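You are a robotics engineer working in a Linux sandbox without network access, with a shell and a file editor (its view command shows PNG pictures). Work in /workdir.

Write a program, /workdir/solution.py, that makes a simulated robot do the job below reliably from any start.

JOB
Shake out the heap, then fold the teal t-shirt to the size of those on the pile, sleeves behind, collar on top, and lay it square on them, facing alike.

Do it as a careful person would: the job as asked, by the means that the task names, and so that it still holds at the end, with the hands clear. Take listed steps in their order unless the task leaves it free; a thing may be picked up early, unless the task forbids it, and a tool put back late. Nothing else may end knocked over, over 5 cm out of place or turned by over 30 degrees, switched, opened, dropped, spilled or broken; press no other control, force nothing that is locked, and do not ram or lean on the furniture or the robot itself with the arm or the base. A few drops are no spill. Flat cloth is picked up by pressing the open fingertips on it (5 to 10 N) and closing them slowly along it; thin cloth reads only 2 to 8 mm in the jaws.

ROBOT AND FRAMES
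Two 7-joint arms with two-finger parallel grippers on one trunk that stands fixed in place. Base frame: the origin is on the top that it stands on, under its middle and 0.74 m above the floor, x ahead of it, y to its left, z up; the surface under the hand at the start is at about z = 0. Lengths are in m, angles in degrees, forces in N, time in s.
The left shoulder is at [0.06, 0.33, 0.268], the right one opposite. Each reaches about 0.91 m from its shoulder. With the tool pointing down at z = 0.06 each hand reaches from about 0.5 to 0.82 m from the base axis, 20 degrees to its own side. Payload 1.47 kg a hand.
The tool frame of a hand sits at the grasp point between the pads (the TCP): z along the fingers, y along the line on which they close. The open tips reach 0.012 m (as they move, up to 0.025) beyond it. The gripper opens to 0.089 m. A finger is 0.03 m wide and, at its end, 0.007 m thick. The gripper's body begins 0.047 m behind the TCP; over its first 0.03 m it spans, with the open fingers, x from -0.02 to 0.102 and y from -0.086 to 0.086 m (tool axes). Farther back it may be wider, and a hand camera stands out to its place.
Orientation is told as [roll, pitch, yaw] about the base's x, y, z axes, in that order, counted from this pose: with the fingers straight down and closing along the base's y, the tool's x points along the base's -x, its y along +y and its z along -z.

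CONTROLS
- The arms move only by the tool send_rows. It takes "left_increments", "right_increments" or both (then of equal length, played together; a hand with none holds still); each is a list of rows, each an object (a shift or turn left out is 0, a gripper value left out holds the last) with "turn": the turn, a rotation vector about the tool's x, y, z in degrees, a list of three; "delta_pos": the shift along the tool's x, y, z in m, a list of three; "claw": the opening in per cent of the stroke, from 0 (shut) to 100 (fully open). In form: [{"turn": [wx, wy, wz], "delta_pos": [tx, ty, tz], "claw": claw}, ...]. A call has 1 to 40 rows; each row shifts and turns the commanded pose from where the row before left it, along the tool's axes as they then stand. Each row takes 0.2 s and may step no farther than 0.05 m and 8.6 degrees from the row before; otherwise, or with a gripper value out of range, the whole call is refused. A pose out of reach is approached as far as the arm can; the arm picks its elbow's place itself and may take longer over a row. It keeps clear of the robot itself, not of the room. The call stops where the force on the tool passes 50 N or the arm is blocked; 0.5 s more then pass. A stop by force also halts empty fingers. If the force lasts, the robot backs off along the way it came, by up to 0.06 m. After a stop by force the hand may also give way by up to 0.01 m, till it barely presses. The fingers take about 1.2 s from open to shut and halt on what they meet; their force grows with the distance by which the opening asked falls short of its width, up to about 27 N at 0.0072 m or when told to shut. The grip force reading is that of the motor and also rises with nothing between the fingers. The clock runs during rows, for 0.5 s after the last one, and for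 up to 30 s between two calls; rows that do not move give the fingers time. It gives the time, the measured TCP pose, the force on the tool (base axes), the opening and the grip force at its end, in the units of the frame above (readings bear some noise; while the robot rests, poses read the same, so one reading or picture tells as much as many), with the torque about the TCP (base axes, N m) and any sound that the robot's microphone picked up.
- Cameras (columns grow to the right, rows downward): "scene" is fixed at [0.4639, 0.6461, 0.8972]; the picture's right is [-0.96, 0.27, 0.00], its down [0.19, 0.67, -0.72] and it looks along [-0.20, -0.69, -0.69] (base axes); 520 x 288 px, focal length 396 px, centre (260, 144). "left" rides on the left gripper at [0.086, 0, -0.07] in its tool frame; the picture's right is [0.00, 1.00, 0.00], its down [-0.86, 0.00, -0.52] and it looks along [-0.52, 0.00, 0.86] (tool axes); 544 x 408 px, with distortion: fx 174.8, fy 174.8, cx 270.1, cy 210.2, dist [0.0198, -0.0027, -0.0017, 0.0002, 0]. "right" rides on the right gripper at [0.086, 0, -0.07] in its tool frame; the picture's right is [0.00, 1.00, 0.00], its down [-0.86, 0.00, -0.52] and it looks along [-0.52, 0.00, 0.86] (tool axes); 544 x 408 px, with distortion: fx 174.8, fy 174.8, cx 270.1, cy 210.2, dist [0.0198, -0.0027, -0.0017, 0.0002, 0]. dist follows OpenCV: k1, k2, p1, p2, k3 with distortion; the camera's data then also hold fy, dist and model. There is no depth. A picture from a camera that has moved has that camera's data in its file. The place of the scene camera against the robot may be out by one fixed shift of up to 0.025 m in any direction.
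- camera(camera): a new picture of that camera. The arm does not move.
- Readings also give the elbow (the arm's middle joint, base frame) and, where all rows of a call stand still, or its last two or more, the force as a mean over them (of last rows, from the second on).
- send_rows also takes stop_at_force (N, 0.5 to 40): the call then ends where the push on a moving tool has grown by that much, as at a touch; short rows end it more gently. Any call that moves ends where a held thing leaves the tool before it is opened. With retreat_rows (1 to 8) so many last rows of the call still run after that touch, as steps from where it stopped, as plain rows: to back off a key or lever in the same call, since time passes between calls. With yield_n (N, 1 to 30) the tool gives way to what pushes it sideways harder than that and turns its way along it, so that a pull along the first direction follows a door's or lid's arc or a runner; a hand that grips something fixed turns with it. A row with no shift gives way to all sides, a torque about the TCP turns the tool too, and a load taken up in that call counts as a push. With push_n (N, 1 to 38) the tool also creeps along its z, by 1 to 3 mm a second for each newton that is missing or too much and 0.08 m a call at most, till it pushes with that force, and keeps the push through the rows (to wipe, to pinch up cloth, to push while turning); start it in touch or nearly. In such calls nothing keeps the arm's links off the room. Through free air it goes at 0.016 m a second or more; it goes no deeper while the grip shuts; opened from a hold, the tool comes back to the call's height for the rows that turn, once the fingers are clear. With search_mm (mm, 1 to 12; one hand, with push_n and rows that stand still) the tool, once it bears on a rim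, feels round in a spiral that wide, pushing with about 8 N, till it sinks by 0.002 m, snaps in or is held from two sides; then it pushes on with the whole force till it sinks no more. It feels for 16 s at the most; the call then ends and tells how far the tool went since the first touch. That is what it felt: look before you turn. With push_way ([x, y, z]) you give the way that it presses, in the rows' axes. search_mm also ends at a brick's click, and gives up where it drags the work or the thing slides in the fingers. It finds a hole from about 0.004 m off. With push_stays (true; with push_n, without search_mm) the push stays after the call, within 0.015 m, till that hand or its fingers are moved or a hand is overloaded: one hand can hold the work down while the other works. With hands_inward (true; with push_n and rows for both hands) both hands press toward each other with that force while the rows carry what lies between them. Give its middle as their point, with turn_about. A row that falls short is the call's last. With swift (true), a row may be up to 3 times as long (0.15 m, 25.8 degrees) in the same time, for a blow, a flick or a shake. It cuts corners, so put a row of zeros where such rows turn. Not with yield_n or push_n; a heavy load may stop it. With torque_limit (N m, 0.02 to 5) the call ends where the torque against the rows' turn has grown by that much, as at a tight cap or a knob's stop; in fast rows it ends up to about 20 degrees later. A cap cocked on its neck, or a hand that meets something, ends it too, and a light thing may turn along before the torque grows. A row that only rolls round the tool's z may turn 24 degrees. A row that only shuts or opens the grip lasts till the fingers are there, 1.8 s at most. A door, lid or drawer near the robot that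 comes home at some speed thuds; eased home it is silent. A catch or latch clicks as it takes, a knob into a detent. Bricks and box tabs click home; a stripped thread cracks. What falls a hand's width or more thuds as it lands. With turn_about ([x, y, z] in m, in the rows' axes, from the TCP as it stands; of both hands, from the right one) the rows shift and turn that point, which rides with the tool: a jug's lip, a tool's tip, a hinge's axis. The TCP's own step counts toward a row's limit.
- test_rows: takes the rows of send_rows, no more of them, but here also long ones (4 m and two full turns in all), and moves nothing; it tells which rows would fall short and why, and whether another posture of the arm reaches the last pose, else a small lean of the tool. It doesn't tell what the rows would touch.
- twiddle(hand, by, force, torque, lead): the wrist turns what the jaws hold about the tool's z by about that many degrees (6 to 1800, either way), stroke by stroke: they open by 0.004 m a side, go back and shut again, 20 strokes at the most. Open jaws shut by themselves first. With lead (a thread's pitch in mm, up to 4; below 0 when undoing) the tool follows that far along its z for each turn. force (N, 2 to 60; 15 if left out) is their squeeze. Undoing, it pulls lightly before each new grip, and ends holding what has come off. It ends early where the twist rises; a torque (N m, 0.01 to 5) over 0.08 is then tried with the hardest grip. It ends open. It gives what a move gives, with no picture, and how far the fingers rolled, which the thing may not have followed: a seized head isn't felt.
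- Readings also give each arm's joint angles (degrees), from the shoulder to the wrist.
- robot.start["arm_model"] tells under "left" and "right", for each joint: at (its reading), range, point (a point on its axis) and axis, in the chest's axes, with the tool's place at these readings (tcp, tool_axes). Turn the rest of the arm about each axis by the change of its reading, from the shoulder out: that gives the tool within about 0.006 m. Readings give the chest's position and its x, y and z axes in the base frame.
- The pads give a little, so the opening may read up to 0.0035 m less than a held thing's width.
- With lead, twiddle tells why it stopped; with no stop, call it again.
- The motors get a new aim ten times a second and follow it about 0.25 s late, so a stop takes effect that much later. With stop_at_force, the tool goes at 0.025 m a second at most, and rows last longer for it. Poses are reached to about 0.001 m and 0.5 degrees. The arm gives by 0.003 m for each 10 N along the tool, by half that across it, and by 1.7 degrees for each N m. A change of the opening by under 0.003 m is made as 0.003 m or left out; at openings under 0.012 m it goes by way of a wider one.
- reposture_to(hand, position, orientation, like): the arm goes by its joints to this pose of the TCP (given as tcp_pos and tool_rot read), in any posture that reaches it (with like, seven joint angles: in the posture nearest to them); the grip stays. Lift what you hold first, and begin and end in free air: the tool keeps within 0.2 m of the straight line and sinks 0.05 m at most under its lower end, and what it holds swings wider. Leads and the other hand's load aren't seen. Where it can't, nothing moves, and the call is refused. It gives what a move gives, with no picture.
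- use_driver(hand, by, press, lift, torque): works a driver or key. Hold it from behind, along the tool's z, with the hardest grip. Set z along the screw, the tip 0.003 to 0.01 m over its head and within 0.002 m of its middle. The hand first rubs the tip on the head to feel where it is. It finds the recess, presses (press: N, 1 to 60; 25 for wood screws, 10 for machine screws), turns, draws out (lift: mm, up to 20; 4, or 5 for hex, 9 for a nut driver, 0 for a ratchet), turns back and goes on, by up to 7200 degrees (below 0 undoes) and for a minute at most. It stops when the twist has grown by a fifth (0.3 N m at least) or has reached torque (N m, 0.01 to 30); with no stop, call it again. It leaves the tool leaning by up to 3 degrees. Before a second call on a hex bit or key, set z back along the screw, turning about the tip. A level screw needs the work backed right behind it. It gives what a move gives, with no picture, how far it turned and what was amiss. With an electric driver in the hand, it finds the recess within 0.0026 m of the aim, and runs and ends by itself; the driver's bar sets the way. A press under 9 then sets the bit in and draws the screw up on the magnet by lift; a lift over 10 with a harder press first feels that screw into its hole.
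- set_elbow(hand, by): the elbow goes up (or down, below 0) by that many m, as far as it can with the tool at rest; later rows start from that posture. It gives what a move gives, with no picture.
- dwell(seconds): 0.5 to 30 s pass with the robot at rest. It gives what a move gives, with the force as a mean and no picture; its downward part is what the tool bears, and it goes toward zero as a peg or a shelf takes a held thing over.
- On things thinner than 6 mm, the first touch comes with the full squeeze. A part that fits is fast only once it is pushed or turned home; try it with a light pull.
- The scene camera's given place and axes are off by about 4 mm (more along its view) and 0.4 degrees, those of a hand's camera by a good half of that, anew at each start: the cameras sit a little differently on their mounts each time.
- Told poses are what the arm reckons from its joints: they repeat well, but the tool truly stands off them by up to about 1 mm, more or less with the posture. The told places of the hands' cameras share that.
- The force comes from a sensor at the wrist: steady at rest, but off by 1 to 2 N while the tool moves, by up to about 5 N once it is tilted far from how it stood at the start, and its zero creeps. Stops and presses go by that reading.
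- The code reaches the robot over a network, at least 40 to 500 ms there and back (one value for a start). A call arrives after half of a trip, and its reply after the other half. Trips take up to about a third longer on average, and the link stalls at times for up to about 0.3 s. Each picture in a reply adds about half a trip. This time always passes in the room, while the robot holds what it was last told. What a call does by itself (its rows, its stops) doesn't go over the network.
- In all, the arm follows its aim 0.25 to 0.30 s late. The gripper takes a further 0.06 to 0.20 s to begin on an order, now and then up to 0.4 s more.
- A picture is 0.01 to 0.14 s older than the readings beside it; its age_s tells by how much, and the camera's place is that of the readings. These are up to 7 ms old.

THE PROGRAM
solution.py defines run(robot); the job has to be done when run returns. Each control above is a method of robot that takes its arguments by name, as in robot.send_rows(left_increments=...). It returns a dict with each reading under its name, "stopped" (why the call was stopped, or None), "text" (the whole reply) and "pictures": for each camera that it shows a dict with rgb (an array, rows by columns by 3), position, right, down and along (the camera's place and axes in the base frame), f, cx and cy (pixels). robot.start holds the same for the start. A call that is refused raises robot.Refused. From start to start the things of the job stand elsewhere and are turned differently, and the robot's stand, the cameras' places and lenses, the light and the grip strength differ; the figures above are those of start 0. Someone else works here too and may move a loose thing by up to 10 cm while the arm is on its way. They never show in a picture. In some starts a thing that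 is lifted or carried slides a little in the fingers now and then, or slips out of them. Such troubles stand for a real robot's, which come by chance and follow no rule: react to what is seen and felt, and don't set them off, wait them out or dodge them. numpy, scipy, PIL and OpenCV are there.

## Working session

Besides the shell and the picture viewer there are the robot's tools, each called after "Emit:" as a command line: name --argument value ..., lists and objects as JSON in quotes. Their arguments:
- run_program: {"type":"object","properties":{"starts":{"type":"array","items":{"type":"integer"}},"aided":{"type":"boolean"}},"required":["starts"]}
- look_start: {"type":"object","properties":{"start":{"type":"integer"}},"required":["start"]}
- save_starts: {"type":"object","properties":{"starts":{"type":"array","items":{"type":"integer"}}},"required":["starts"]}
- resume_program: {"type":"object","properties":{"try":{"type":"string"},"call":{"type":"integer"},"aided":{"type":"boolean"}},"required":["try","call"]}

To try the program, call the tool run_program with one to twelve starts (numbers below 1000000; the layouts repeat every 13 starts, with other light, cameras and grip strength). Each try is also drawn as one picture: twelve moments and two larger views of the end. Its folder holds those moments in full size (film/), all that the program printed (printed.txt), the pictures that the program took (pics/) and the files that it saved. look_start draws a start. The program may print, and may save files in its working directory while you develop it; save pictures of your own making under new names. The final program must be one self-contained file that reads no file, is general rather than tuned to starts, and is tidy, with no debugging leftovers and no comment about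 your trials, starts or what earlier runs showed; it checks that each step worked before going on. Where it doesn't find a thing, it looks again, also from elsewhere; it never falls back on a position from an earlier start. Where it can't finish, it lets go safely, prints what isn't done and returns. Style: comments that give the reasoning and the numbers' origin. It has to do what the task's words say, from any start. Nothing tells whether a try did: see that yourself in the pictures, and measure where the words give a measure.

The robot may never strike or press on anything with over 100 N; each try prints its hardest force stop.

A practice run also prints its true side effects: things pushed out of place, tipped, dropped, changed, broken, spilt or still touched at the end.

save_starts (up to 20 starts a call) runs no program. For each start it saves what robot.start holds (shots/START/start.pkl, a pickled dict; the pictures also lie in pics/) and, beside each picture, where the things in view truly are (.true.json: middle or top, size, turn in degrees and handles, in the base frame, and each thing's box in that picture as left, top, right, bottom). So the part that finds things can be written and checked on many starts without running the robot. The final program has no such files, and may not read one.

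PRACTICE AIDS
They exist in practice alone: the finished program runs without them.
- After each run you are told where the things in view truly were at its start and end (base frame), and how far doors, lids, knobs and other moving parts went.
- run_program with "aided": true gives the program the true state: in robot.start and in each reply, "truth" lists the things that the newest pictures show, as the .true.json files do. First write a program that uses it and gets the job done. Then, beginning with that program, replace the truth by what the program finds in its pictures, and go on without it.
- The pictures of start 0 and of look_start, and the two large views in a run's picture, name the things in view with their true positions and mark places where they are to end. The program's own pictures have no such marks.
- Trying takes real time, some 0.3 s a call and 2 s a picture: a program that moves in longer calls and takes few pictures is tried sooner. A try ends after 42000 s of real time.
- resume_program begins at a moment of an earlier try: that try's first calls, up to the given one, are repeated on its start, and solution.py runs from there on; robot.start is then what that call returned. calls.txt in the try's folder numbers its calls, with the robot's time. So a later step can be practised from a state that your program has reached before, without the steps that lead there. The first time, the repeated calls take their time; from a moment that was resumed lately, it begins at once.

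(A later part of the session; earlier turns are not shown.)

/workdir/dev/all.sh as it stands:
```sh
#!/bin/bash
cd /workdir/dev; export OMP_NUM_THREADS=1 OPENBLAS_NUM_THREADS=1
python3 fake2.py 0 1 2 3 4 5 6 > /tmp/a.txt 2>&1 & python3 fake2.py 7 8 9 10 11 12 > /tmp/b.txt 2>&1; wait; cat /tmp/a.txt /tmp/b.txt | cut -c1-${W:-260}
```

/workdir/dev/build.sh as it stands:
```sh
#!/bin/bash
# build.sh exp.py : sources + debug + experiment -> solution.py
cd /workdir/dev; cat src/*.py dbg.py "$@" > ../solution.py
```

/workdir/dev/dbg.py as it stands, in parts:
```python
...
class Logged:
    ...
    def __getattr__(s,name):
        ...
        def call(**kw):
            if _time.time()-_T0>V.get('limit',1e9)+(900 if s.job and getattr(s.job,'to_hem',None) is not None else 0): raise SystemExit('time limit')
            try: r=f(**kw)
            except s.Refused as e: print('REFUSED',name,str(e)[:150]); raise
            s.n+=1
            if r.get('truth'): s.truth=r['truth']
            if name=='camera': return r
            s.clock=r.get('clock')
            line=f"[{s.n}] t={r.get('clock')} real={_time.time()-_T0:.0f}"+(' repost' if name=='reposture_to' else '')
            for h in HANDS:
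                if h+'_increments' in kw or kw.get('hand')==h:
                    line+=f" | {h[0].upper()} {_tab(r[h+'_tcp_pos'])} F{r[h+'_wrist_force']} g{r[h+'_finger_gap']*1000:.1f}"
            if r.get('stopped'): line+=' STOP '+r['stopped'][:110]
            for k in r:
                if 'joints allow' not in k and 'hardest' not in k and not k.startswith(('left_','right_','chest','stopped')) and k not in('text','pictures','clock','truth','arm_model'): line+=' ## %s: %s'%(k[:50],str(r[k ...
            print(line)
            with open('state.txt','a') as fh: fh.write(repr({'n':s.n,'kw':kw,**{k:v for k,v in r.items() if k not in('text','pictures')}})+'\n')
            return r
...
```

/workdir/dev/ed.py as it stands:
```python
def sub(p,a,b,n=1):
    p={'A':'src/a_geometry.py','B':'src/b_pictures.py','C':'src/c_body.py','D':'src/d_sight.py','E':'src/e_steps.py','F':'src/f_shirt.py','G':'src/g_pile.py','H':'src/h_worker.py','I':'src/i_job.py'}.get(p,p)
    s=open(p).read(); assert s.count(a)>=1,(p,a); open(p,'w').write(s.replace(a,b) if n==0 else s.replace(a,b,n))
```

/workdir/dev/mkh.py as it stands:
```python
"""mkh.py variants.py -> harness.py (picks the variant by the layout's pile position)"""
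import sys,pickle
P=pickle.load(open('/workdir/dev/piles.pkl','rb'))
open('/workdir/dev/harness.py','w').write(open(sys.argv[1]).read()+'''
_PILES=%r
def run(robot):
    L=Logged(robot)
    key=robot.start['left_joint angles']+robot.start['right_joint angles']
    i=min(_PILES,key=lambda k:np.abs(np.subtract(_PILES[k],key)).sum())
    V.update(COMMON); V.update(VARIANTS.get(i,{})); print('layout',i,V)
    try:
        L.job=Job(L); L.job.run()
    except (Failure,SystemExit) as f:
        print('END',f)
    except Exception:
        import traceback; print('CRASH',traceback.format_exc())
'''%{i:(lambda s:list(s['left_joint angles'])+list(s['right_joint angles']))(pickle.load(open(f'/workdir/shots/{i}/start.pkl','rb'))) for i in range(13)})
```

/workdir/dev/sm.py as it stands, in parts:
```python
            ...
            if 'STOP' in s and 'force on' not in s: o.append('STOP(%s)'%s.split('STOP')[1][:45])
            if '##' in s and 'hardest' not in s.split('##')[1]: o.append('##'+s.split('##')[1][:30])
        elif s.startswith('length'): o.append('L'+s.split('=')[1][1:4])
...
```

```bash
cd /workdir/dev && python3 - <<'E'
from ed import sub
sub('I','"spreading the shirt", 0.004)','"spreading the shirt", 0.003)')
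E
cat > var1.py <<'E'

COMMON=dict(photos=True,limit=7000)
_K=('narrower','opening','bow','relay')
VARIANTS={i:dict(zip(_K,v)) for i,v in {
0:(.016,.04,0,0),
1:(.008,.04,.02,1),
2:(.008,.03,0,1),
3:(.016,.05,.02,0),
4:(.008,.04,.02,1),
5:(.016,.03,0,0),
6:(.016,.04,0,1),
7:(.008,.05,0,0),
8:(.008,.05,0,1),
10:(.016,.03,.02,0),
11:(.008,.04,0,0),
12:(.016,.04,.02,1),
}.items()}
E
python3 mkh.py var1.py; ./build.sh harness.py; python3 -m py_compile ../solution.py && W=200 ./all.sh | tail -15; ls ../shots | tr '\n' ' '
```

```text
0 ok t 189.8 rep 39 cpu 15 look:30/2 lift:26/6 spre:8/18 layi:10/10 spre:6/16 layi:11/10 spre:7/25 layi:7/11 spre:24/25 layi:25/12 look:30/3 carr:4/20 look:21/4
1 ok t 178.7 rep 36 cpu 15 look:30/3 lift:30/8 spre:16/8 layi:16/5 spre:16/25 layi:16/8 spre:2/17 spre:15/15 layi:15/7 spre:13/14 layi:13/8 look:25/3 carr:16/13 carr:20/10 look:25/4
2 ok t 182.5 rep 35 cpu 13 look:30/1 lift:17/11 spre:22/21 layi:22/16 spre:8/20 layi:8/10 spre:26/21 layi:26/8 spre:21/23 layi:22/11 look:30/2 carr:25/9 look:30/2
3 ok t 186.2 rep 37 cpu 15 look:30/1 lift:16/14 spre:12/22 layi:11/9 spre:8/17 layi:8/10 spre:13/25 layi:13/7 spre:24/27 layi:25/13 look:30/2 carr:25/7 look:27/2
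4 ok t 190.7 rep 41 cpu 15 look:27/2 lift:9/36 spre:6/21 layi:20/11 spre:7/19 layi:7/12 spre:7/25 layi:7/10 spre:22/27 layi:23/13 look:27/3 carr:5/23 look:30/4
5 ok t 189.4 rep 43 cpu 19 look:26/1 lift:26/6 spre:3/12 spre:4/11 layi:5/8 spre:4/22 layi:6/9 spre:15/14 layi:15/7 spre:17/13 layi:18/7 look:29/3 look:30/2 carr:-78/207 carr:8/25 look:23/5
6 ok t 185.8 rep 37 cpu 15 look:30/1 lift:15/10 spre:9/24 layi:14/11 spre:6/26 layi:5/10 spre:4/28 layi:13/8 spre:16/30 layi:4/16 look:30/1 carr:24/8 look:30/2
7 ok t 175.2 rep 38 cpu 15 look:30/4 lift:21/12 spre:6/16 layi:6/12 spre:16/19 layi:16/7 spre:16/15 layi:16/7 spre:26/14 layi:25/6 look:30/3 carr:11/16 carr:19/13 look:23/4
8 ok t 182.9 rep 37 cpu 14 look:30/1 lift:25/14 spre:11/18 layi:11/11 spre:3/16 layi:6/9 spre:24/19 layi:25/7 spre:23/21 layi:24/10 look:30/1 carr:24/12 carr:25/9 look:30/2
9 ok t 179.2 rep 37 cpu 14 look:30/1 lift:19/21 spre:19/15 layi:6/7 spre:7/20 layi:7/12 spre:12/24 layi:12/9 spre:24/28 layi:24/13 look:30/1 carr:18/19 carr:28/9 look:30/1
10 ok t 179.9 rep 35 cpu 17 look:25/3 lift:6/23 lift:6/22 lift:14/15 spre:14/19 layi:14/12 spre:6/24 layi:6/9 spre:6/25 layi:14/8 spre:18/25 layi:18/13 look:30/1 carr:6/17 carr:30/7 look:30/2
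11 ok t 182.8 rep 38 cpu 15 look:30/1 lift:18/12 spre:4/24 layi:10/14 spre:6/25 layi:5/10 spre:3/26 layi:15/8 spre:15/28 layi:15/16 look:30/2 carr:3/25 look:30/2
12 ok t 187.8 rep 37 cpu 14 look:30/2 lift:16/15 spre:4/21 layi:5/14 spre:6/22 layi:6/9 spre:6/26 layi:6/10 spre:10/27 layi:10/14 look:30/1 carr:28/7 look:30/3
0 1 10 11 12 2 3 4 5 6 7 8 9 
```

Emit:
run_program --starts '[13,14,15,16,17,18,19,20,21,23,24,25]' --aided true

```text
start 13: the program ran to its end; ended at 230 s after 109 calls; force stops 0; side effects: child tee is still touched; picture: runs/013_start13/film.png
truly, at the start (base frame, m): teal t-shirt middle [0.168, 0.09, 0.032], its own corners (two of the hem, then the upper outer ends) [[0.254, 0.09, 0.002], [0.175, 0.084, 0.001], [0.137, 0.195, 0.001], [0.211, 0.007, 0.001]], the middle of its top edge [0.084, 0.132, 0.002], 20% lying open
truly, at the end (base frame, m): teal t-shirt middle [0.16, -0.028, 0.314], its own corners (two of the hem, then the upper outer ends) [[0.178, -0.043, 0.318], [0.159, 0.223, 0.352], [0.15, -0.084, 0.349], [0.099, -0.267, 0.331]], the middle of its top edge [0.152, -0.173, 0.327], 28% lying open

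start 14: the program ran to its end; ended at 358 s after 172 calls; force stops 0; side effects: child tee is still touched; picture: runs/013_start14/film.png
truly, at the start (base frame, m): teal t-shirt middle [0.181, 0.478, 0.032], its own corners (two of the hem, then the upper outer ends) [[0.097, 0.46, 0.002], [0.173, 0.482, 0.001], [0.233, 0.381, 0.001], [0.122, 0.55, 0.001]], the middle of its top edge [0.272, 0.453, 0.002], 20% lying open; folded teal t-shirt middle [0.227, -0.038, 0.039], turned -64.0 degrees; folded teal t-shirt middle [0.233, -0.036, 0.018], turned -65.0 degrees; display board middle [0.229, -0.035, 0.004], turned -65.0 degrees
truly, at the end (base frame, m): teal t-shirt middle [0.396, 0.305, 0.009], its own corners (two of the hem, then the upper outer ends) [[0.467, 0.535, 0.004], [0.265, 0.504, 0.002], [0.282, 0.192, 0.001], [0.386, 0.213, 0.006]], the middle of its top edge [0.468, 0.126, 0.002], 60% lying open; folded teal t-shirt middle [0.233, -0.036, 0.018], turned -65.0 degrees; display board middle [0.229, -0.035, 0.004], turned -65.0 degrees; folded teal t-shirt middle [0.227, -0.038, 0.039], turned -64.0 degrees

start 15: the program ran to its end; ended at 370 s after 224 calls; force stops 0; side effects: child tee is still touched; picture: runs/013_start15/film.png
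truly, at the start (base frame, m): teal t-shirt middle [0.144, 0.119, 0.032], its own corners (two of the hem, then the upper outer ends) [[0.153, 0.162, 0.001], [0.173, 0.113, 0.002], [0.157, 0.006, 0.001], [0.089, 0.156, 0.001]], the middle of its top edge [0.142, 0.084, 0.044], 20% lying open; folded teal t-shirt middle [0.164, -0.527, 0.039], turned -87.0 degrees; folded teal t-shirt middle [0.173, -0.524, 0.018], turned -89.0 degrees; display board middle [0.167, -0.525, 0.004], turned -88.0 degrees
truly, at the end (base frame, m): teal t-shirt middle [0.312, -0.229, 0.263], its own corners (two of the hem, then the upper outer ends) [[0.361, -0.238, 0.047], [0.334, -0.238, 0.19], [0.346, -0.179, 0.485], [0.256, -0.187, 0.065]], the middle of its top edge [0.354, -0.209, 0.287], 13% lying open; folded teal t-shirt middle [0.164, -0.527, 0.039], turned -87.0 degrees; folded teal t-shirt middle [0.173, -0.524, 0.018], turned -89.0 degrees; display board middle [0.167, -0.525, 0.004], turned -88.0 degrees

start 16: the program ran to its end; ended at 301 s after 160 calls; force stops 0; side effects: child tee is still touched; picture: runs/013_start16/film.png
truly, at the start (base frame, m): teal t-shirt middle [0.13, 0.145, 0.032], its own corners (two of the hem, then the upper outer ends) [[0.05, 0.114, 0.002], [0.122, 0.148, 0.001], [0.196, 0.058, 0.001], [0.06, 0.207, 0.001]], the middle of its top edge [0.224, 0.135, 0.002], 20% lying open; folded teal t-shirt middle [0.169, -0.522, 0.039], turned -81.0 degrees; folded teal t-shirt middle [0.176, -0.521, 0.018], turned -83.0 degrees; display board middle [0.172, -0.519, 0.004], turned -82.0 degrees
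truly, at the end (base frame, m): teal t-shirt middle [0.143, 0.008, 0.253], its own corners (two of the hem, then the upper outer ends) [[0.101, 0.203, 0.318], [0.106, 0.078, 0.185], [0.214, -0.2, 0.353], [0.066, 0.08, 0.075]], the middle of its top edge [0.163, -0.132, 0.171], 19% lying open

start 17: the program ran to its end; ended at 271 s after 111 calls; force stops 0; side effects: child tee is still touched; picture: runs/013_start17/film.png
truly, at the start (base frame, m): teal t-shirt middle [0.149, 0.096, 0.032], its own corners (two of the hem, then the upper outer ends) [[0.236, 0.1, 0.002], [0.157, 0.091, 0.001], [0.115, 0.201, 0.001], [0.196, 0.015, 0.001]], the middle of its top edge [0.064, 0.136, 0.002], 20% lying open; folded teal t-shirt middle [0.015, -0.547, 0.039], turned -75.0 degrees; folded teal t-shirt middle [0.022, -0.545, 0.018], turned -77.0 degrees; display board middle [0.018, -0.544, 0.004], turned -76.0 degrees
truly, at the end (base frame, m): teal t-shirt middle [0.337, -0.085, 0.011], its own corners (two of the hem, then the upper outer ends) [[0.401, -0.178, 0.005], [0.415, 0.088, 0.015], [0.312, -0.145, 0.013], [0.171, -0.208, 0.011]], the middle of its top edge [0.295, -0.221, 0.006], 38% lying open

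start 18: the program ran to its end; ended at 270 s after 130 calls; force stops 0; side effects: child tee is still touched; picture: runs/013_start18/film.png
truly, at the start (base frame, m): teal t-shirt middle [0.265, 0.449, 0.032], its own corners (two of the hem, then the upper outer ends) [[0.247, 0.409, 0.001], [0.238, 0.461, 0.002], [0.277, 0.562, 0.001], [0.31, 0.401, 0.001]], the middle of its top edge [0.275, 0.483, 0.044], 19% lying open; folded teal t-shirt middle [0.182, -0.108, 0.039], turned -101.0 degrees; folded teal t-shirt middle [0.19, -0.108, 0.018], turned -102.0 degrees; display board middle [0.186, -0.107, 0.004], turned -102.0 degrees
truly, at the end (base frame, m): teal t-shirt middle [0.425, 0.347, 0.013], its own corners (two of the hem, then the upper outer ends) [[0.398, 0.105, 0.01], [0.42, 0.272, 0.001], [0.435, 0.514, 0.001], [0.333, 0.252, 0.018]], the middle of its top edge [0.465, 0.472, 0.022], 39% lying open; folded teal t-shirt middle [0.19, -0.108, 0.018], turned -102.0 degrees; display board middle [0.186, -0.107, 0.004], turned -102.0 degrees; folded teal t-shirt middle [0.182, -0.108, 0.039], turned -101.0 degrees

start 19: the program ran to its end; ended at 380 s after 210 calls; force stops 0; side effects: child tee is still touched; picture: runs/013_start19/film.png
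truly, at the start (base frame, m): teal t-shirt middle [0.115, 0.116, 0.032], its own corners (two of the hem, then the upper outer ends) [[0.196, 0.147, 0.002], [0.124, 0.113, 0.001], [0.049, 0.203, 0.001], [0.185, 0.054, 0.001]], the middle of its top edge [0.022, 0.126, 0.002], 20% lying open; folded teal t-shirt middle [0.334, -0.499, 0.039], turned -89.0 degrees; folded teal t-shirt middle [0.342, -0.504, 0.018], turned -90.0 degrees; display board middle [0.338, -0.497, 0.004], turned -90.0 degrees
truly, at the end (base frame, m): teal t-shirt middle [0.128, -0.028, 0.244], its own corners (two of the hem, then the upper outer ends) [[0.081, 0.198, 0.273], [0.135, 0.065, 0.151], [0.19, -0.231, 0.317], [0.131, 0.016, 0.086]], the middle of its top edge [0.115, -0.144, 0.166], 20% lying open

start 20: the program ran to its end; ended at 320 s after 173 calls; force stops 0; side effects: child tee is still touched; picture: runs/013_start20/film.png
truly, at the start (base frame, m): teal t-shirt middle [0.198, 0.461, 0.032], its own corners (two of the hem, then the upper outer ends) [[0.21, 0.504, 0.001], [0.227, 0.454, 0.002], [0.206, 0.348, 0.001], [0.145, 0.501, 0.001]], the middle of its top edge [0.195, 0.426, 0.044], 20% lying open; folded teal t-shirt middle [0.277, -0.131, 0.039], turned -65.0 degrees; folded teal t-shirt middle [0.283, -0.131, 0.018], turned -67.0 degrees; display board middle [0.28, -0.127, 0.004], turned -66.0 degrees
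truly, at the end (base frame, m): teal t-shirt middle [0.387, 0.443, 0.022], its own corners (two of the hem, then the upper outer ends) [[0.325, 0.306, 0.035], [0.317, 0.274, 0.002], [0.414, 0.301, 0.016], [0.435, 0.49, 0.025]], the middle of its top edge [0.423, 0.493, 0.002], 30% lying open; folded teal t-shirt middle [0.278, -0.131, 0.039], turned -65.0 degrees; folded teal t-shirt middle [0.283, -0.131, 0.018], turned -67.0 degrees; display board middle [0.28, -0.127, 0.004], turned -66.0 degrees

start 21: the program ran to its end; ended at 304 s after 163 calls; force stops 0; side effects: child tee is still touched; picture: runs/013_start21/film.png
truly, at the start (base frame, m): teal t-shirt middle [0.19, 0.175, 0.032], its own corners (two of the hem, then the upper outer ends) [[0.201, 0.217, 0.001], [0.218, 0.167, 0.002], [0.197, 0.061, 0.001], [0.137, 0.214, 0.001]], the middle of its top edge [0.186, 0.14, 0.044], 20% lying open; folded teal t-shirt middle [0.281, -0.419, 0.039], turned -99.0 degrees; folded teal t-shirt middle [0.288, -0.425, 0.018], turned -100.0 degrees; display board middle [0.285, -0.418, 0.004], turned -100.0 degrees
truly, at the end (base frame, m): teal t-shirt middle [0.171, -0.061, 0.268], its own corners (two of the hem, then the upper outer ends) [[0.205, 0.006, 0.27], [0.199, 0.135, 0.298], [0.138, -0.163, 0.281], [0.158, -0.124, 0.075]], the middle of its top edge [0.182, -0.225, 0.308], 18% lying open; folded teal t-shirt middle [0.281, -0.419, 0.039], turned -99.0 degrees; folded teal t-shirt middle [0.288, -0.425, 0.018], turned -100.0 degrees; display board middle [0.285, -0.418, 0.004], turned -100.0 degrees

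start 23: the program ran to its end; ended at 269 s after 138 calls; force stops 0; side effects: child tee is still touched; picture: runs/013_start23/film.png
truly, at the start (base frame, m): teal t-shirt middle [0.139, 0.11, 0.032], its own corners (two of the hem, then the upper outer ends) [[0.139, 0.066, 0.001], [0.11, 0.11, 0.002], [0.104, 0.218, 0.001], [0.2, 0.084, 0.001]], the middle of its top edge [0.135, 0.145, 0.044], 19% lying open; folded teal t-shirt middle [0.359, -0.416, 0.039], turned -94.0 degrees; folded teal t-shirt middle [0.365, -0.417, 0.018], turned -95.0 degrees; display board middle [0.363, -0.414, 0.004], turned -95.0 degrees
truly, at the end (base frame, m): teal t-shirt middle [0.326, 0.09, 0.007], its own corners (two of the hem, then the upper outer ends) [[0.25, -0.147, 0.002], [0.468, -0.105, 0.004], [0.32, 0.192, 0.013], [0.137, 0.138, 0.001]], the middle of its top edge [0.321, 0.283, 0.002], 74% lying open; folded teal t-shirt middle [0.365, -0.417, 0.018], turned -95.0 degrees; display board middle [0.363, -0.414, 0.004], turned -95.0 degrees; folded teal t-shirt middle [0.359, -0.416, 0.039], turned -94.0 degrees

start 24: the program ran to its end; ended at 383 s after 178 calls; force stops 0; side effects: child tee is still touched; picture: runs/013_start24/film.png
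truly, at the start (base frame, m): teal t-shirt middle [0.15, 0.056, 0.032], its own corners (two of the hem, then the upper outer ends) [[0.133, 0.015, 0.001], [0.122, 0.067, 0.002], [0.158, 0.169, 0.001], [0.196, 0.009, 0.001]], the middle of its top edge [0.159, 0.09, 0.044], 19% lying open; folded teal t-shirt middle [0.06, -0.54, 0.039], turned -96.0 degrees; folded teal t-shirt middle [0.07, -0.538, 0.018], turned -98.0 degrees; display board middle [0.064, -0.539, 0.004], turned -97.0 degrees
truly, at the end (base frame, m): teal t-shirt middle [0.294, -0.26, 0.433], its own corners (two of the hem, then the upper outer ends) [[0.318, -0.199, 0.273], [0.31, -0.313, 0.433], [0.319, -0.284, 0.43], [0.37, -0.227, 0.34]], the middle of its top edge [0.274, -0.312, 0.373], 13% lying open; folded teal t-shirt middle [0.06, -0.54, 0.039], turned -97.0 degrees; folded teal t-shirt middle [0.07, -0.538, 0.018], turned -98.0 degrees; display board middle [0.064, -0.539, 0.004], turned -97.0 degrees

start 25: the program ran to its end; ended at 332 s after 186 calls; force stops 0; side effects: none; picture: runs/013_start25/film.png
truly, at the start (base frame, m): teal t-shirt middle [0.124, 0.132, 0.032], its own corners (two of the hem, then the upper outer ends) [[0.127, 0.176, 0.001], [0.154, 0.13, 0.002], [0.152, 0.022, 0.001], [0.065, 0.161, 0.001]], the middle of its top edge [0.127, 0.097, 0.044], 20% lying open; folded teal t-shirt middle [0.33, -0.433, 0.039], turned -52.0 degrees; folded teal t-shirt middle [0.334, -0.431, 0.018], turned -53.0 degrees; display board middle [0.331, -0.429, 0.004], turned -52.0 degrees
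truly, at the end (base frame, m): teal t-shirt middle [0.329, 0.02, 0.006], its own corners (two of the hem, then the upper outer ends) [[0.384, 0.223, 0.016], [0.205, 0.228, 0.003], [0.126, -0.098, 0.009], [0.352, -0.097, 0.009]], the middle of its top edge [0.37, -0.175, 0.002], 76% lying open; folded teal t-shirt middle [0.33, -0.433, 0.039], turned -52.0 degrees; folded teal t-shirt middle [0.334, -0.431, 0.018], turned -53.0 degrees; display board middle [0.331, -0.429, 0.004], turned -52.0 degrees
```

```bash
cd /workdir/dev && python3 sm.py 013
```

```text
13 t 230 real 7064 : M.029/.33 L.31 L.34 L.40 S.39 M.044/.39 L.36 S.38 M.046/.40 L.43 S.45 END time limit
14 t 357 real 8003 : M.027/.28 L.36 S.37 M.101/.44 L.47 S.45 M.086/.70p flap S.35 M.106/.69 S.35 M.110/.63p S.36 TRICK [.200x.433x.010] S.36 M.083/.49 flap S.35 END time limit
15 t 370 real 7929 : M.027/.35 L.40 S.45 M.077/.67p S.35 M.117/.73 S.35 M.115/.69p S.36 TRICK [.194x.424x.004] S.36 M.088/.55 S.35 M.117/.55p S.36 TRICK [.206x.428x.013] S.36 M.078/.38 L.36 S.40 M.068/.49p END time limit
16 t 300 real 7018 : M.026/.30 L.21 L.45 S.45 M.097/.72p S.35 M.113/.73 S.35 M.105/.51p S.34 M.114/.61 S.35 M.110/.57p L.38 S.39 END time limit
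17 t 270 real 7203 : M.026/.30 L.37 S.38 M.095/.44 L.43 S.44 M.062/.37p L.43 S.45 M.082/.63 S.27 END time limit
18 t 270 real 7021 : M.026/.26 L.42 S.42 M.061/.41 L.43 S.45 M.083/.66p flap STOP( stopped in row 8 (left hand): the held thing) S.35 FAILED left hand holds no cloth M.044/.43 L.38 S.43 M.070/.40p L.42 END time limit
19 t 380 real 7909 : no pile pile was not seen whole M.028/.31 L.35 L.44 S.45 M.074/.52p S.35 M.112/.70 S.35 M.112/.61p S.35 M.112/.57 S.34 M.109/.49p S.35 TRICK [.204x.423x.011] S.36 M.080/.42 L.43 S.44 END time limit
20 t 320 real 8007 : M.029/.31 L.38 STOP( stopped in row 9 (left hand): the arm was bl) ## stops so far: 1 FAILED why=stopped in row 9 (left hand): the arm was blocked ## stops so far: 1 ## stops so far: 1 ## stops so far: 1 ## stops so far: 1 ## stops so far: 1 ## stops so far: 1 ## stops so far: 1 M.048/.38 ## stops so far: 1 ## stops so far: 1 ## stops so far: 1 ## stops so far: 1 ## stops so far: 1 ## stops so far: 1 ## stops so far: 1 ## stops so far: 1 L.40 ## stops so far: 1 ## stops so far: 1 ## stops so far: 1 ## stops so far: 1 ## stops so far: 1 S.42 ## stops so far: 1 ## stops so far: 1 ## stops so far: 1 ## stops so far: 1 ## stops so far: 1 ## stops so far: 1 ## stops so far: 1 ## stops so far: 1 ## stops so far: 1 M.081/.70p flap ## stops so far: 1 ## stops so far: 1 ## stops so far: 1 ## stops so far: 1 ## stops so far: 1 ## stops so far: 1 S.35 ## stops so far: 1 ## stops so far: 1 ## stops so far: 1 ## stops so far: 1 ## stops so far: 1 ## stops so far: 1 ## stops so far: 1 ## stops so far: 1 ## stops so far: 1 M.105/.57 ## stops so far: 1 ## stops so far: 1 ## stops so far: 1 ## stops so far: 1 ## stops so far: 1 ## stops so far: 1 S.35 ## stops so far: 1 ## stops so far: 1 ## stops so far: 1 ## stops so far: 1 ##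 stops so far: 1 ## stops so far: 1 ## stops so far: 1 ## stops so far: 1 ## stops so far: 1 M.118/.67p ## stops so far: 1 ## stops so far: 1 ## stops so far: 1 ## stops so far: 1 ## stops so far: 1 ## stops so far: 1 S.36 ## stops so far: 1 ## stops so far: 1 ## stops so far: 1 ## stops so far: 1 TRICK ## stops so far: 1 ## stops so far: 1 ## stops so far: 1 ## stops so far: 1 ## stops so far: 1 [.180x.426x.011] ## stops so far: 1 ## stops so far: 1 ## stops so far: 1 ## stops so far: 1 ## stops so far: 1 ## stops so far: 1 ## stops so far: 1 ## stops so far: 1 ## stops so far: 1 ## stops so far: 1 ## stops so far: 1 ## stops so far: 1 ## stops so far: 1 ## stops so far: 1 ON PILE ## stops so far: 1 ## stops so far: 1 ## stops so far: 1 ## stops so far: 1 ## stops so far: 1 ## stops so far: 1 ## stops so far: 1 ## stops so far: 1 ## stops so far: 1 ## stops so far: 1 ## stops so far: 1 ## stops so far: 1 ## stops so far: 1 ## stops so far: 1 M.029/.32 ## stops so far: 1 ## stops so far: 1 ## stops so far: 1 ## stops so far: 1 ## stops so far: 1 ## stops so far: 1 ## stops so far: 1 END time limit
21 t 303 real 7074 : M.024/.23 L.26 L.38 S.40 M.089/.72p S.33 M.091/.61 S.32 M.107/.66p S.35 M.110/.52 S.32 M.094/.43p L.40 S.40 END time limit
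23 t 268 real 7086 : M.024/.26 FAILED shirt stays tangled M.038/.32 L.22 L.23 L.34 L.42 S.44 M.095/.64p S.34 M.112/.59 S.35 END time limit
24 t 383 real 7993 : M.024/.25 L.41 S.42 M.103/.48 L.43 S.45 M.098/.79 S.33 M.115/.67p S.36 TRICK [.154x.422x.015] ON PILE FAILED print of the top shirt on the pile was not seen M.022/.24p END time limit
25 t 331 real 7006 : M.029/.36 L.44 S.45 M.080/.67p S.35 M.121/.69 S.35 M.108/.53p L.38 S.42 M.068/.56 S.34 M.104/.71p S.35 M.110/.69 S.35 END time limit
```

```bash
cd /workdir/dev && sed -i "s/if '##' in s and 'hardest' not in s.split('##')\[1\]/if '##' in s and 'hardest' not in s.split('##')[1] and 'stops so' not in s.split('##')[1]/" sm.py && sed -i "s/and 'hardest' not in k and/and 'hardest' not in k and 'stops so' not in k and/" dbg.py; cat vs.py; cat big.py; cat ph.py; ls ../runs/013_start24
```

```text
"""vs.py NNN tag [starts]: prints the last view file after each line with tag (before the next plan/match/measure)"""
import sys,glob,re
def views(run,tag,before=False):
    L=open(run+'/log.txt').read().split('\n'); out=[]; prev=None
    for i,l in enumerate(L):
        if l.strip().startswith('view'): prev=l.split('-> ')[1]
        if re.search(tag,l):
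            v=None
            for m in L[i+1:]:
                m=m.strip()
                if m.startswith('view'): v=m.split('-> ')[1]
                elif v and m.startswith(('match','measure','length','plan')): break
            if v: out+=[run+'/'+x+'.png' for x in ([prev,v] if before else [v])]
    return out
if __name__=='__main__':
    runs=sorted(glob.glob('/workdir/runs/%s*'%sys.argv[1]),key=lambda f:int(f.split('start')[1]))
    print(' '.join(f for r in runs for f in views(r,sys.argv[2],len(sys.argv)>3)))
import fake,pickle,sys,numpy as np,cv2
from PIL import Image
G=fake.load()
def view(f,height=0.004):
    D=pickle.load(open(f,'rb')); room=G['Room'](D['corner'],D['angle']); return G['TopView'](room,D['shots'],height),D
if __name__=='__main__':
    a=sys.argv[1:]; cols=2; px=.0008; size=(.44,.58); z=.003
    while a[0].startswith('-'):
        if a[0]=='-c': cols=int(a[1])
        if a[0]=='-p': px=float(a[1])
        if a[0]=='-s': size=eval(a[1])
        if a[0]=='-z': z=float(a[1])
        a=a[2:]
    ims=[]
    for f in a:
        f=f.replace('/workdir/runs/','').replace('../runs/','').replace('.png','').replace('.pkl','')
        v,D=view('../runs/'+f+'.pkl',z); room=v.room
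        parts=v.cloth_parts(); want=[m for m,w in parts if (w>0.2)==(z>0.03)] or [m for m,w in parts]
        xy=v.xy[want[0]] if want else v.xy[100:101,200]; cd,cr=[(q.min()+q.max())/2 for q in (room.depth(xy),room.run(xy))]
        d,r=np.meshgrid(cd+px*(np.arange(int(size[0]/px))-size[0]/px/2),cr+px*(np.arange(int(size[1]/px))-size[1]/px/2),indexing='ij'); P=np.dstack([room.place(d[...,None],r[...,None]),np.full(d.shape,z)])
        im=np.zeros(d.shape+(3,),np.uint8); best=np.zeros(d.shape)
        for p,h in D['shots']:
            rgb,seen=G['sample'](p,p['rgb'],P,h); ray=p['position']-P; s=seen*ray[...,2]/np.linalg.norm(ray,axis=2); im[s>best]=rgb[s>best]; best=np.maximum(best,s)
        t=G['tealness'](im)>.4; gain=170/max(60,np.median(im[...,1][t])) if t.any() else 1.5
        im=np.clip(im*gain,0,255).astype(np.uint8)
        for x in np.arange(0,size[1],.05): cv2.line(im,(int(x/px),0),(int(x/px),6),(255,0,0))
        cv2.putText(im,f.replace('_start','/').replace('_view',''),(3,im.shape[0]-4),0,.4,(200,0,0),1)
        ims.append(im)
    while len(ims)%cols: ims.append(ims[0]*0)
    Image.fromarray(np.vstack([np.hstack(ims[i:i+cols]) for i in range(0,len(ims),cols)])).save('m.png')
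"""ph.py [-c cols] [-w width] cam(l,r,s) globs..."""
import sys,glob
from PIL import Image,ImageDraw
import numpy as np
a=sys.argv[1:]; cols=4; w=400
while a[0].startswith('-'):
    if a[0]=='-c': cols=int(a[1])
    if a[0]=='-w': w=int(a[1])
    a=a[2:]
ims=[]
for g in a[1:]:
    cams=a[0]
    if ':' in g: g,cams=g.split(':')
    for f in sorted(glob.glob('/workdir/runs/'+g+'*.jpg'))[-1:]:
        I=Image.open(f)
        for c in cams:
            k='lrs'.index(c); i=I.crop((544*k,0,min(I.width,544*(k+1)) if k<2 else I.width,408 if k<2 else 300))
            i=Image.fromarray((255*(np.asarray(i)/255.)**.75).astype(np.uint8)).resize((w,int(i.height*w/i.width)),Image.LANCZOS)
            ImageDraw.Draw(i).text((3,3),f[14:-4].replace('_start','/'),fill=(255,255,0)); ims.append(i)
h=max(i.height for i in ims); W=Image.new('RGB',(w*min(cols,len(ims)),h*((len(ims)+cols-1)//cols)))
for k,i in enumerate(ims): W.paste(i,((k%cols)*w,(k//cols)*h))
W.save('/workdir/dev/m.png')
calls.txt
film
film.png
log.txt
pics
printed.txt
solution.py
state.txt
v01_view.pkl
v01_view.png
v02_view.pkl
v02_view.png
v03_view.pkl
v03_view.png
v04_view.pkl
v04_view.png
v05_view.pkl
v05_view.png
v06_view.pkl
v06_view.png
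v07_still.jpg
v08_view.pkl
v08_view.png
v09_view.pkl
v09_view.png
v10_still.jpg
v11_view.pkl
v11_view.png
v12_over_pile.jpg
v13_on_pile.jpg
v14_end.pkl
v14_end.png
v15_fetched.jpg
v16_view.pkl
v16_view.png
```

```bash
cd /workdir/dev && grep -v '^\[' ../runs/013_start24/log.txt | grep -v 'plan what' | cut -c1-230 | tail -22; grep -v '^\[' ../runs/013_start20/log.txt | grep -v 'plan what' | cut -c1-230 | tail -22
```

```text
    stretched width=0.337 site=[0.374 0.399] start=0.420
    still  | h (0.404 0.181 0.360) (0.403 0.201 0.107) (0.390 0.522 0.015) (0.409 0.489 0.280) n (0.391 0.577 0.261) open 0.14 top 0.393 -> v07_still
    spread lay=TurnOver
    view cloth=A0.115 print1 seen=0.956 | h (0.071 0.169 0.008) (0.298 0.196 0.002) (0.393 0.524 0.010) (0.159 0.498 0.005) n (0.163 0.593 0.002) open 0.79 top 0.027 -> v08_view
    view cloth=A0.115 print1 seen=1.000 | h (0.071 0.169 0.008) (0.298 0.196 0.002) (0.393 0.524 0.010) (0.159 0.498 0.005) n (0.163 0.593 0.002) open 0.79 top 0.027 -> v09_view
    match cloth=A0.115 print1 match=(0.153 0.603 0.000) 94.8 side-1 s0.67 0.51 0.92 0.89 0.54 0.59
    stretched width=0.364 site=[0.374 0.254] start=0.254
    still  | h (0.236 0.168 0.125) (0.247 0.184 0.290) (0.286 0.507 0.183) (0.214 0.493 0.029) n (0.243 0.580 0.269) open 0.15 top 0.355 -> v10_still
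    spread lay=DoubleBack
    view cloth=A0.064 print1 seen=1.000 | h (0.152 0.188 0.002) (0.237 0.173 0.010) (0.175 0.515 0.015) (0.212 0.481 0.001) n (0.229 0.586 0.002) open 0.46 top 0.039 -> v11_view
    collar dark=0.070
    measure width=0.154 length=0.422 uneven=0.015 collar=[-0.016  0.012]
    pile pile=mid [ 0.056 -0.541] w0.186 l0.224 top0.041 yaw-95.6
    leans hand=right leans=[[0, -12], [-59, -14], [-59, -14], [15, -22], [0, -12], [0, -12], [0, -12], [15, -22]]
    over pile  | h (0.251 0.859 0.056) (0.232 0.919 0.069) (0.174 0.890 0.085) (0.210 0.813 0.010) n (0.226 0.940 0.051) open 0.12 top 0.267 -> v12_over_pile
    on pile  | h (0.253 0.861 0.059) (0.261 0.937 0.064) (0.249 0.909 0.084) (0.212 0.812 0.013) n (0.232 0.953 0.052) open 0.26 top 0.102 -> v13_on_pile
    end  | h (0.253 0.861 0.060) (0.260 0.938 0.063) (0.247 0.908 0.082) (0.211 0.812 0.012) n (0.234 0.955 0.052) open 0.27 top 0.102 -> v14_end
    FAILED why=the print of the top shirt on the pile was not seen
    fetched  | h (0.136 0.340 0.002) (0.135 0.370 0.043) (0.132 0.327 0.040) (0.175 0.303 0.001) n (0.128 0.405 0.004) open 0.18 top 0.095 -> v15_fetched
    view cloth=A0.022 print1 seen=1.000 | h (0.136 0.340 0.002) (0.137 0.370 0.044) (0.132 0.327 0.040) (0.174 0.302 0.001) n (0.128 0.405 0.004) open 0.19 top 0.089 -> v16_view
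    match cloth=A0.022 print1 match=(0.084 0.332 0.000) -143.6 side1 s0.24 0.86 0.89 0.00 0.00 0.00
END time limit
    spread lay=TurnOver
    view cloth=A0.118 print1 seen=1.000 | h (0.308 0.655 0.002) (0.073 0.668 0.006) (0.166 0.327 0.011) (0.367 0.341 0.008) n (0.147 0.240 0.002) open 0.79 top 0.024 -> v09_view
    match cloth=A0.118 print1 match=(0.148 0.226 0.000) -92.6 side1 s0.67 0.95 0.99 0.70 0.66 0.25
    stretched width=0.364 site=[0.47  0.249] start=0.249
    still  | h (0.244 0.670 0.274) (0.237 0.694 0.147) (0.203 0.374 0.023) (0.266 0.333 0.208) n (0.259 0.265 0.247) open 0.16 top 0.352 -> v10_still
    spread lay=DoubleBack
    view cloth=A0.073 print1 seen=1.000 | h (0.223 0.668 0.002) (0.151 0.679 0.002) (0.211 0.380 0.001) (0.190 0.326 0.014) n (0.227 0.258 0.002) open 0.53 top 0.033 -> v11_view
    collar dark=0.067
    measure width=0.180 length=0.426 uneven=0.011 collar=[0.002 0.004]
    pile pile=mid [ 0.273 -0.127] w0.186 l0.223 top0.038 yaw-65.4
    leans hand=right leans=[[0, 0], [0, 0], [-15, 0], [-15, 0], [0, 10], [0, 10], [30, 0], [30, 0]]
    over pile  | h (0.176 0.824 0.064) (0.222 0.837 0.051) (0.141 0.879 0.051) (0.133 0.847 0.099) n (0.127 0.834 0.045) open 0.13 top 0.267 -> v12_over_pile
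    on pile  | h (0.193 0.835 0.051) (0.224 0.839 0.051) (0.148 0.885 0.051) (0.183 0.878 0.058) n (0.139 0.833 0.057) open 0.26 top 0.093 -> v13_on_pile
    end  | h (0.193 0.835 0.051) (0.223 0.839 0.051) (0.148 0.885 0.051) (0.181 0.878 0.058) n (0.136 0.833 0.055) open 0.27 top 0.097 -> v14_end
    collar dark=0.028
    packet thickness=0.044 shift=[ 0.007 -0.029] collar=None overhang=[ 0.012  0.02  -0.006 -0.016]
    fetched  | h (0.204 0.533 0.002) (0.217 0.602 0.005) (0.184 0.521 0.007) (0.144 0.440 0.038) n (0.116 0.451 0.018) open 0.22 top 0.096 -> v15_fetched
    view cloth=A0.029 print0 seen=1.000 | h (0.204 0.533 0.002) (0.217 0.602 0.005) (0.184 0.521 0.007) (0.140 0.426 0.027) n (0.119 0.438 0.002) open 0.23 top 0.09 -> v16_view
    match cloth=A0.029 print0 match=(0.077 0.381 0.000) 175.4 side-1 s0.32 0.55 0.82 0.52 0.05 0.00
    hung  | h (0.230 0.740 0.298) (0.250 0.699 0.215) (0.204 0.721 0.296) (0.162 0.723 0.458) n (0.131 0.711 0.415) open 0.12 top 0.525
    trailed  | h (0.222 0.428 0.035) (0.229 0.460 0.002) (0.133 0.430 0.016) (0.118 0.240 0.025) n (0.130 0.238 0.002) open 0.3 top 0.064
END time limit
```

```bash
cd /workdir/dev && python3 ph.py -c 3 -w 540 lrs 013_start24/v12 013_start24/v13 013_start20/v12 013_start20/v13
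```

```text
(no output)
```

View /workdir/dev/m.png

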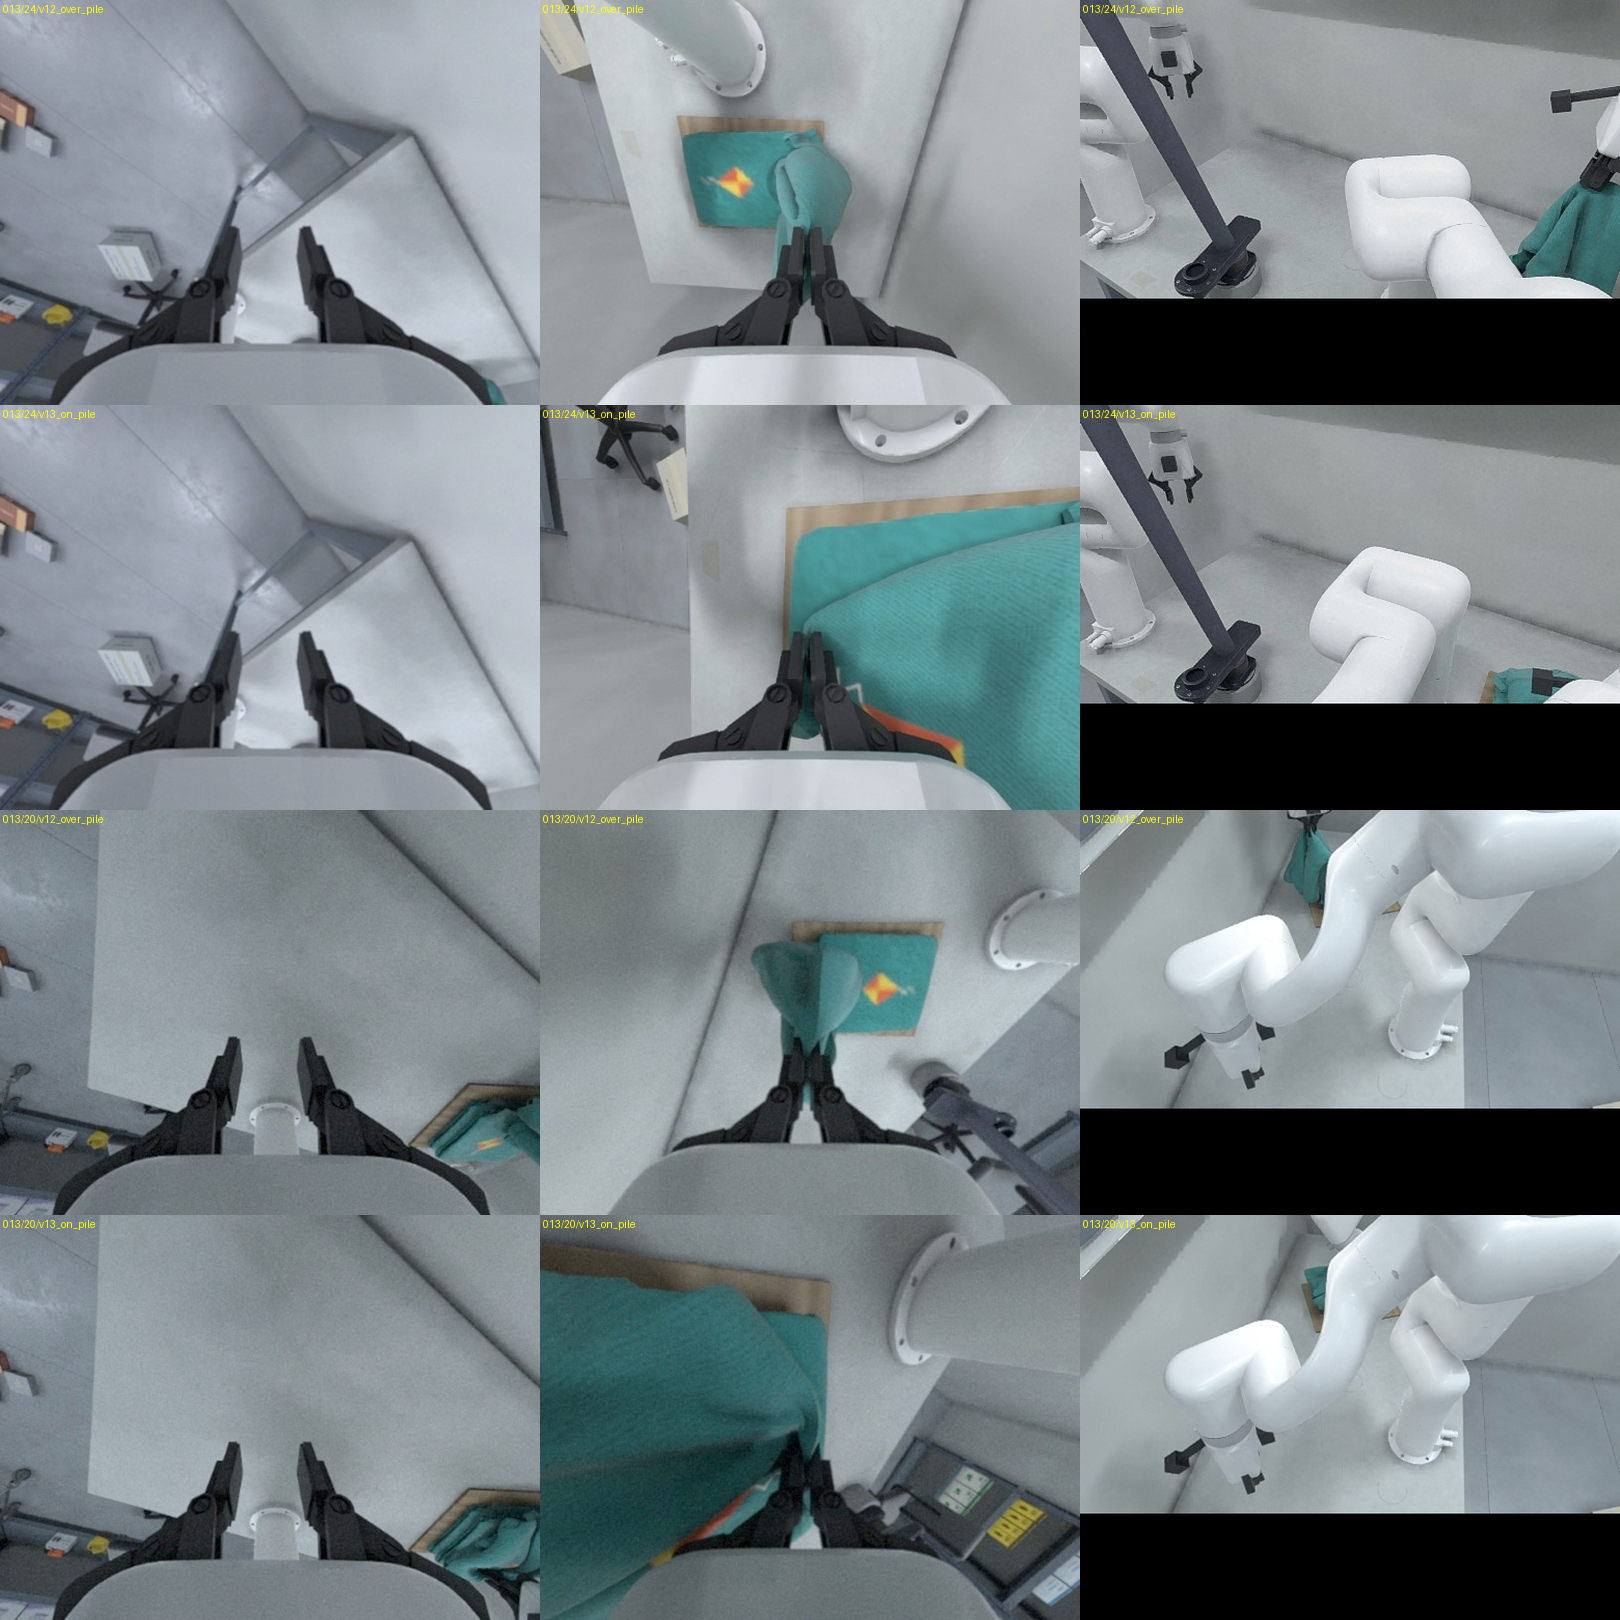

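```bash
cd /workdir/dev && ls ../runs/011_start4 ../runs/011_start7 | grep end; python3 big.py -c 4 -p .001 -s '(.38,.38)' -z .065 013_start24/v14_end 013_start20/v14_end $(ls ../runs/011_start{4,7}/*end.pkl); cp m.png m0.png; python3 big.py -c 3 -p .001 -s '(.28,.506)' -z .009 $(python3 vs.py 013 'lay=DoubleBack'); cp m.png m1.png; cat vcat.py; python3 vcat.py m0.png m1.png
```

```text
v18_end.pkl
v18_end.png
v23_end.pkl
v23_end.png
import sys
from PIL import Image
I=[Image.open(f).convert('RGB') for f in sys.argv[1:]]; W=Image.new('RGB',(max(i.width for i in I),sum(i.height for i in I))); y=0
for i in I: W.paste(i,(0,y)); y+=i.height
W.save('/workdir/dev/m.png')
```

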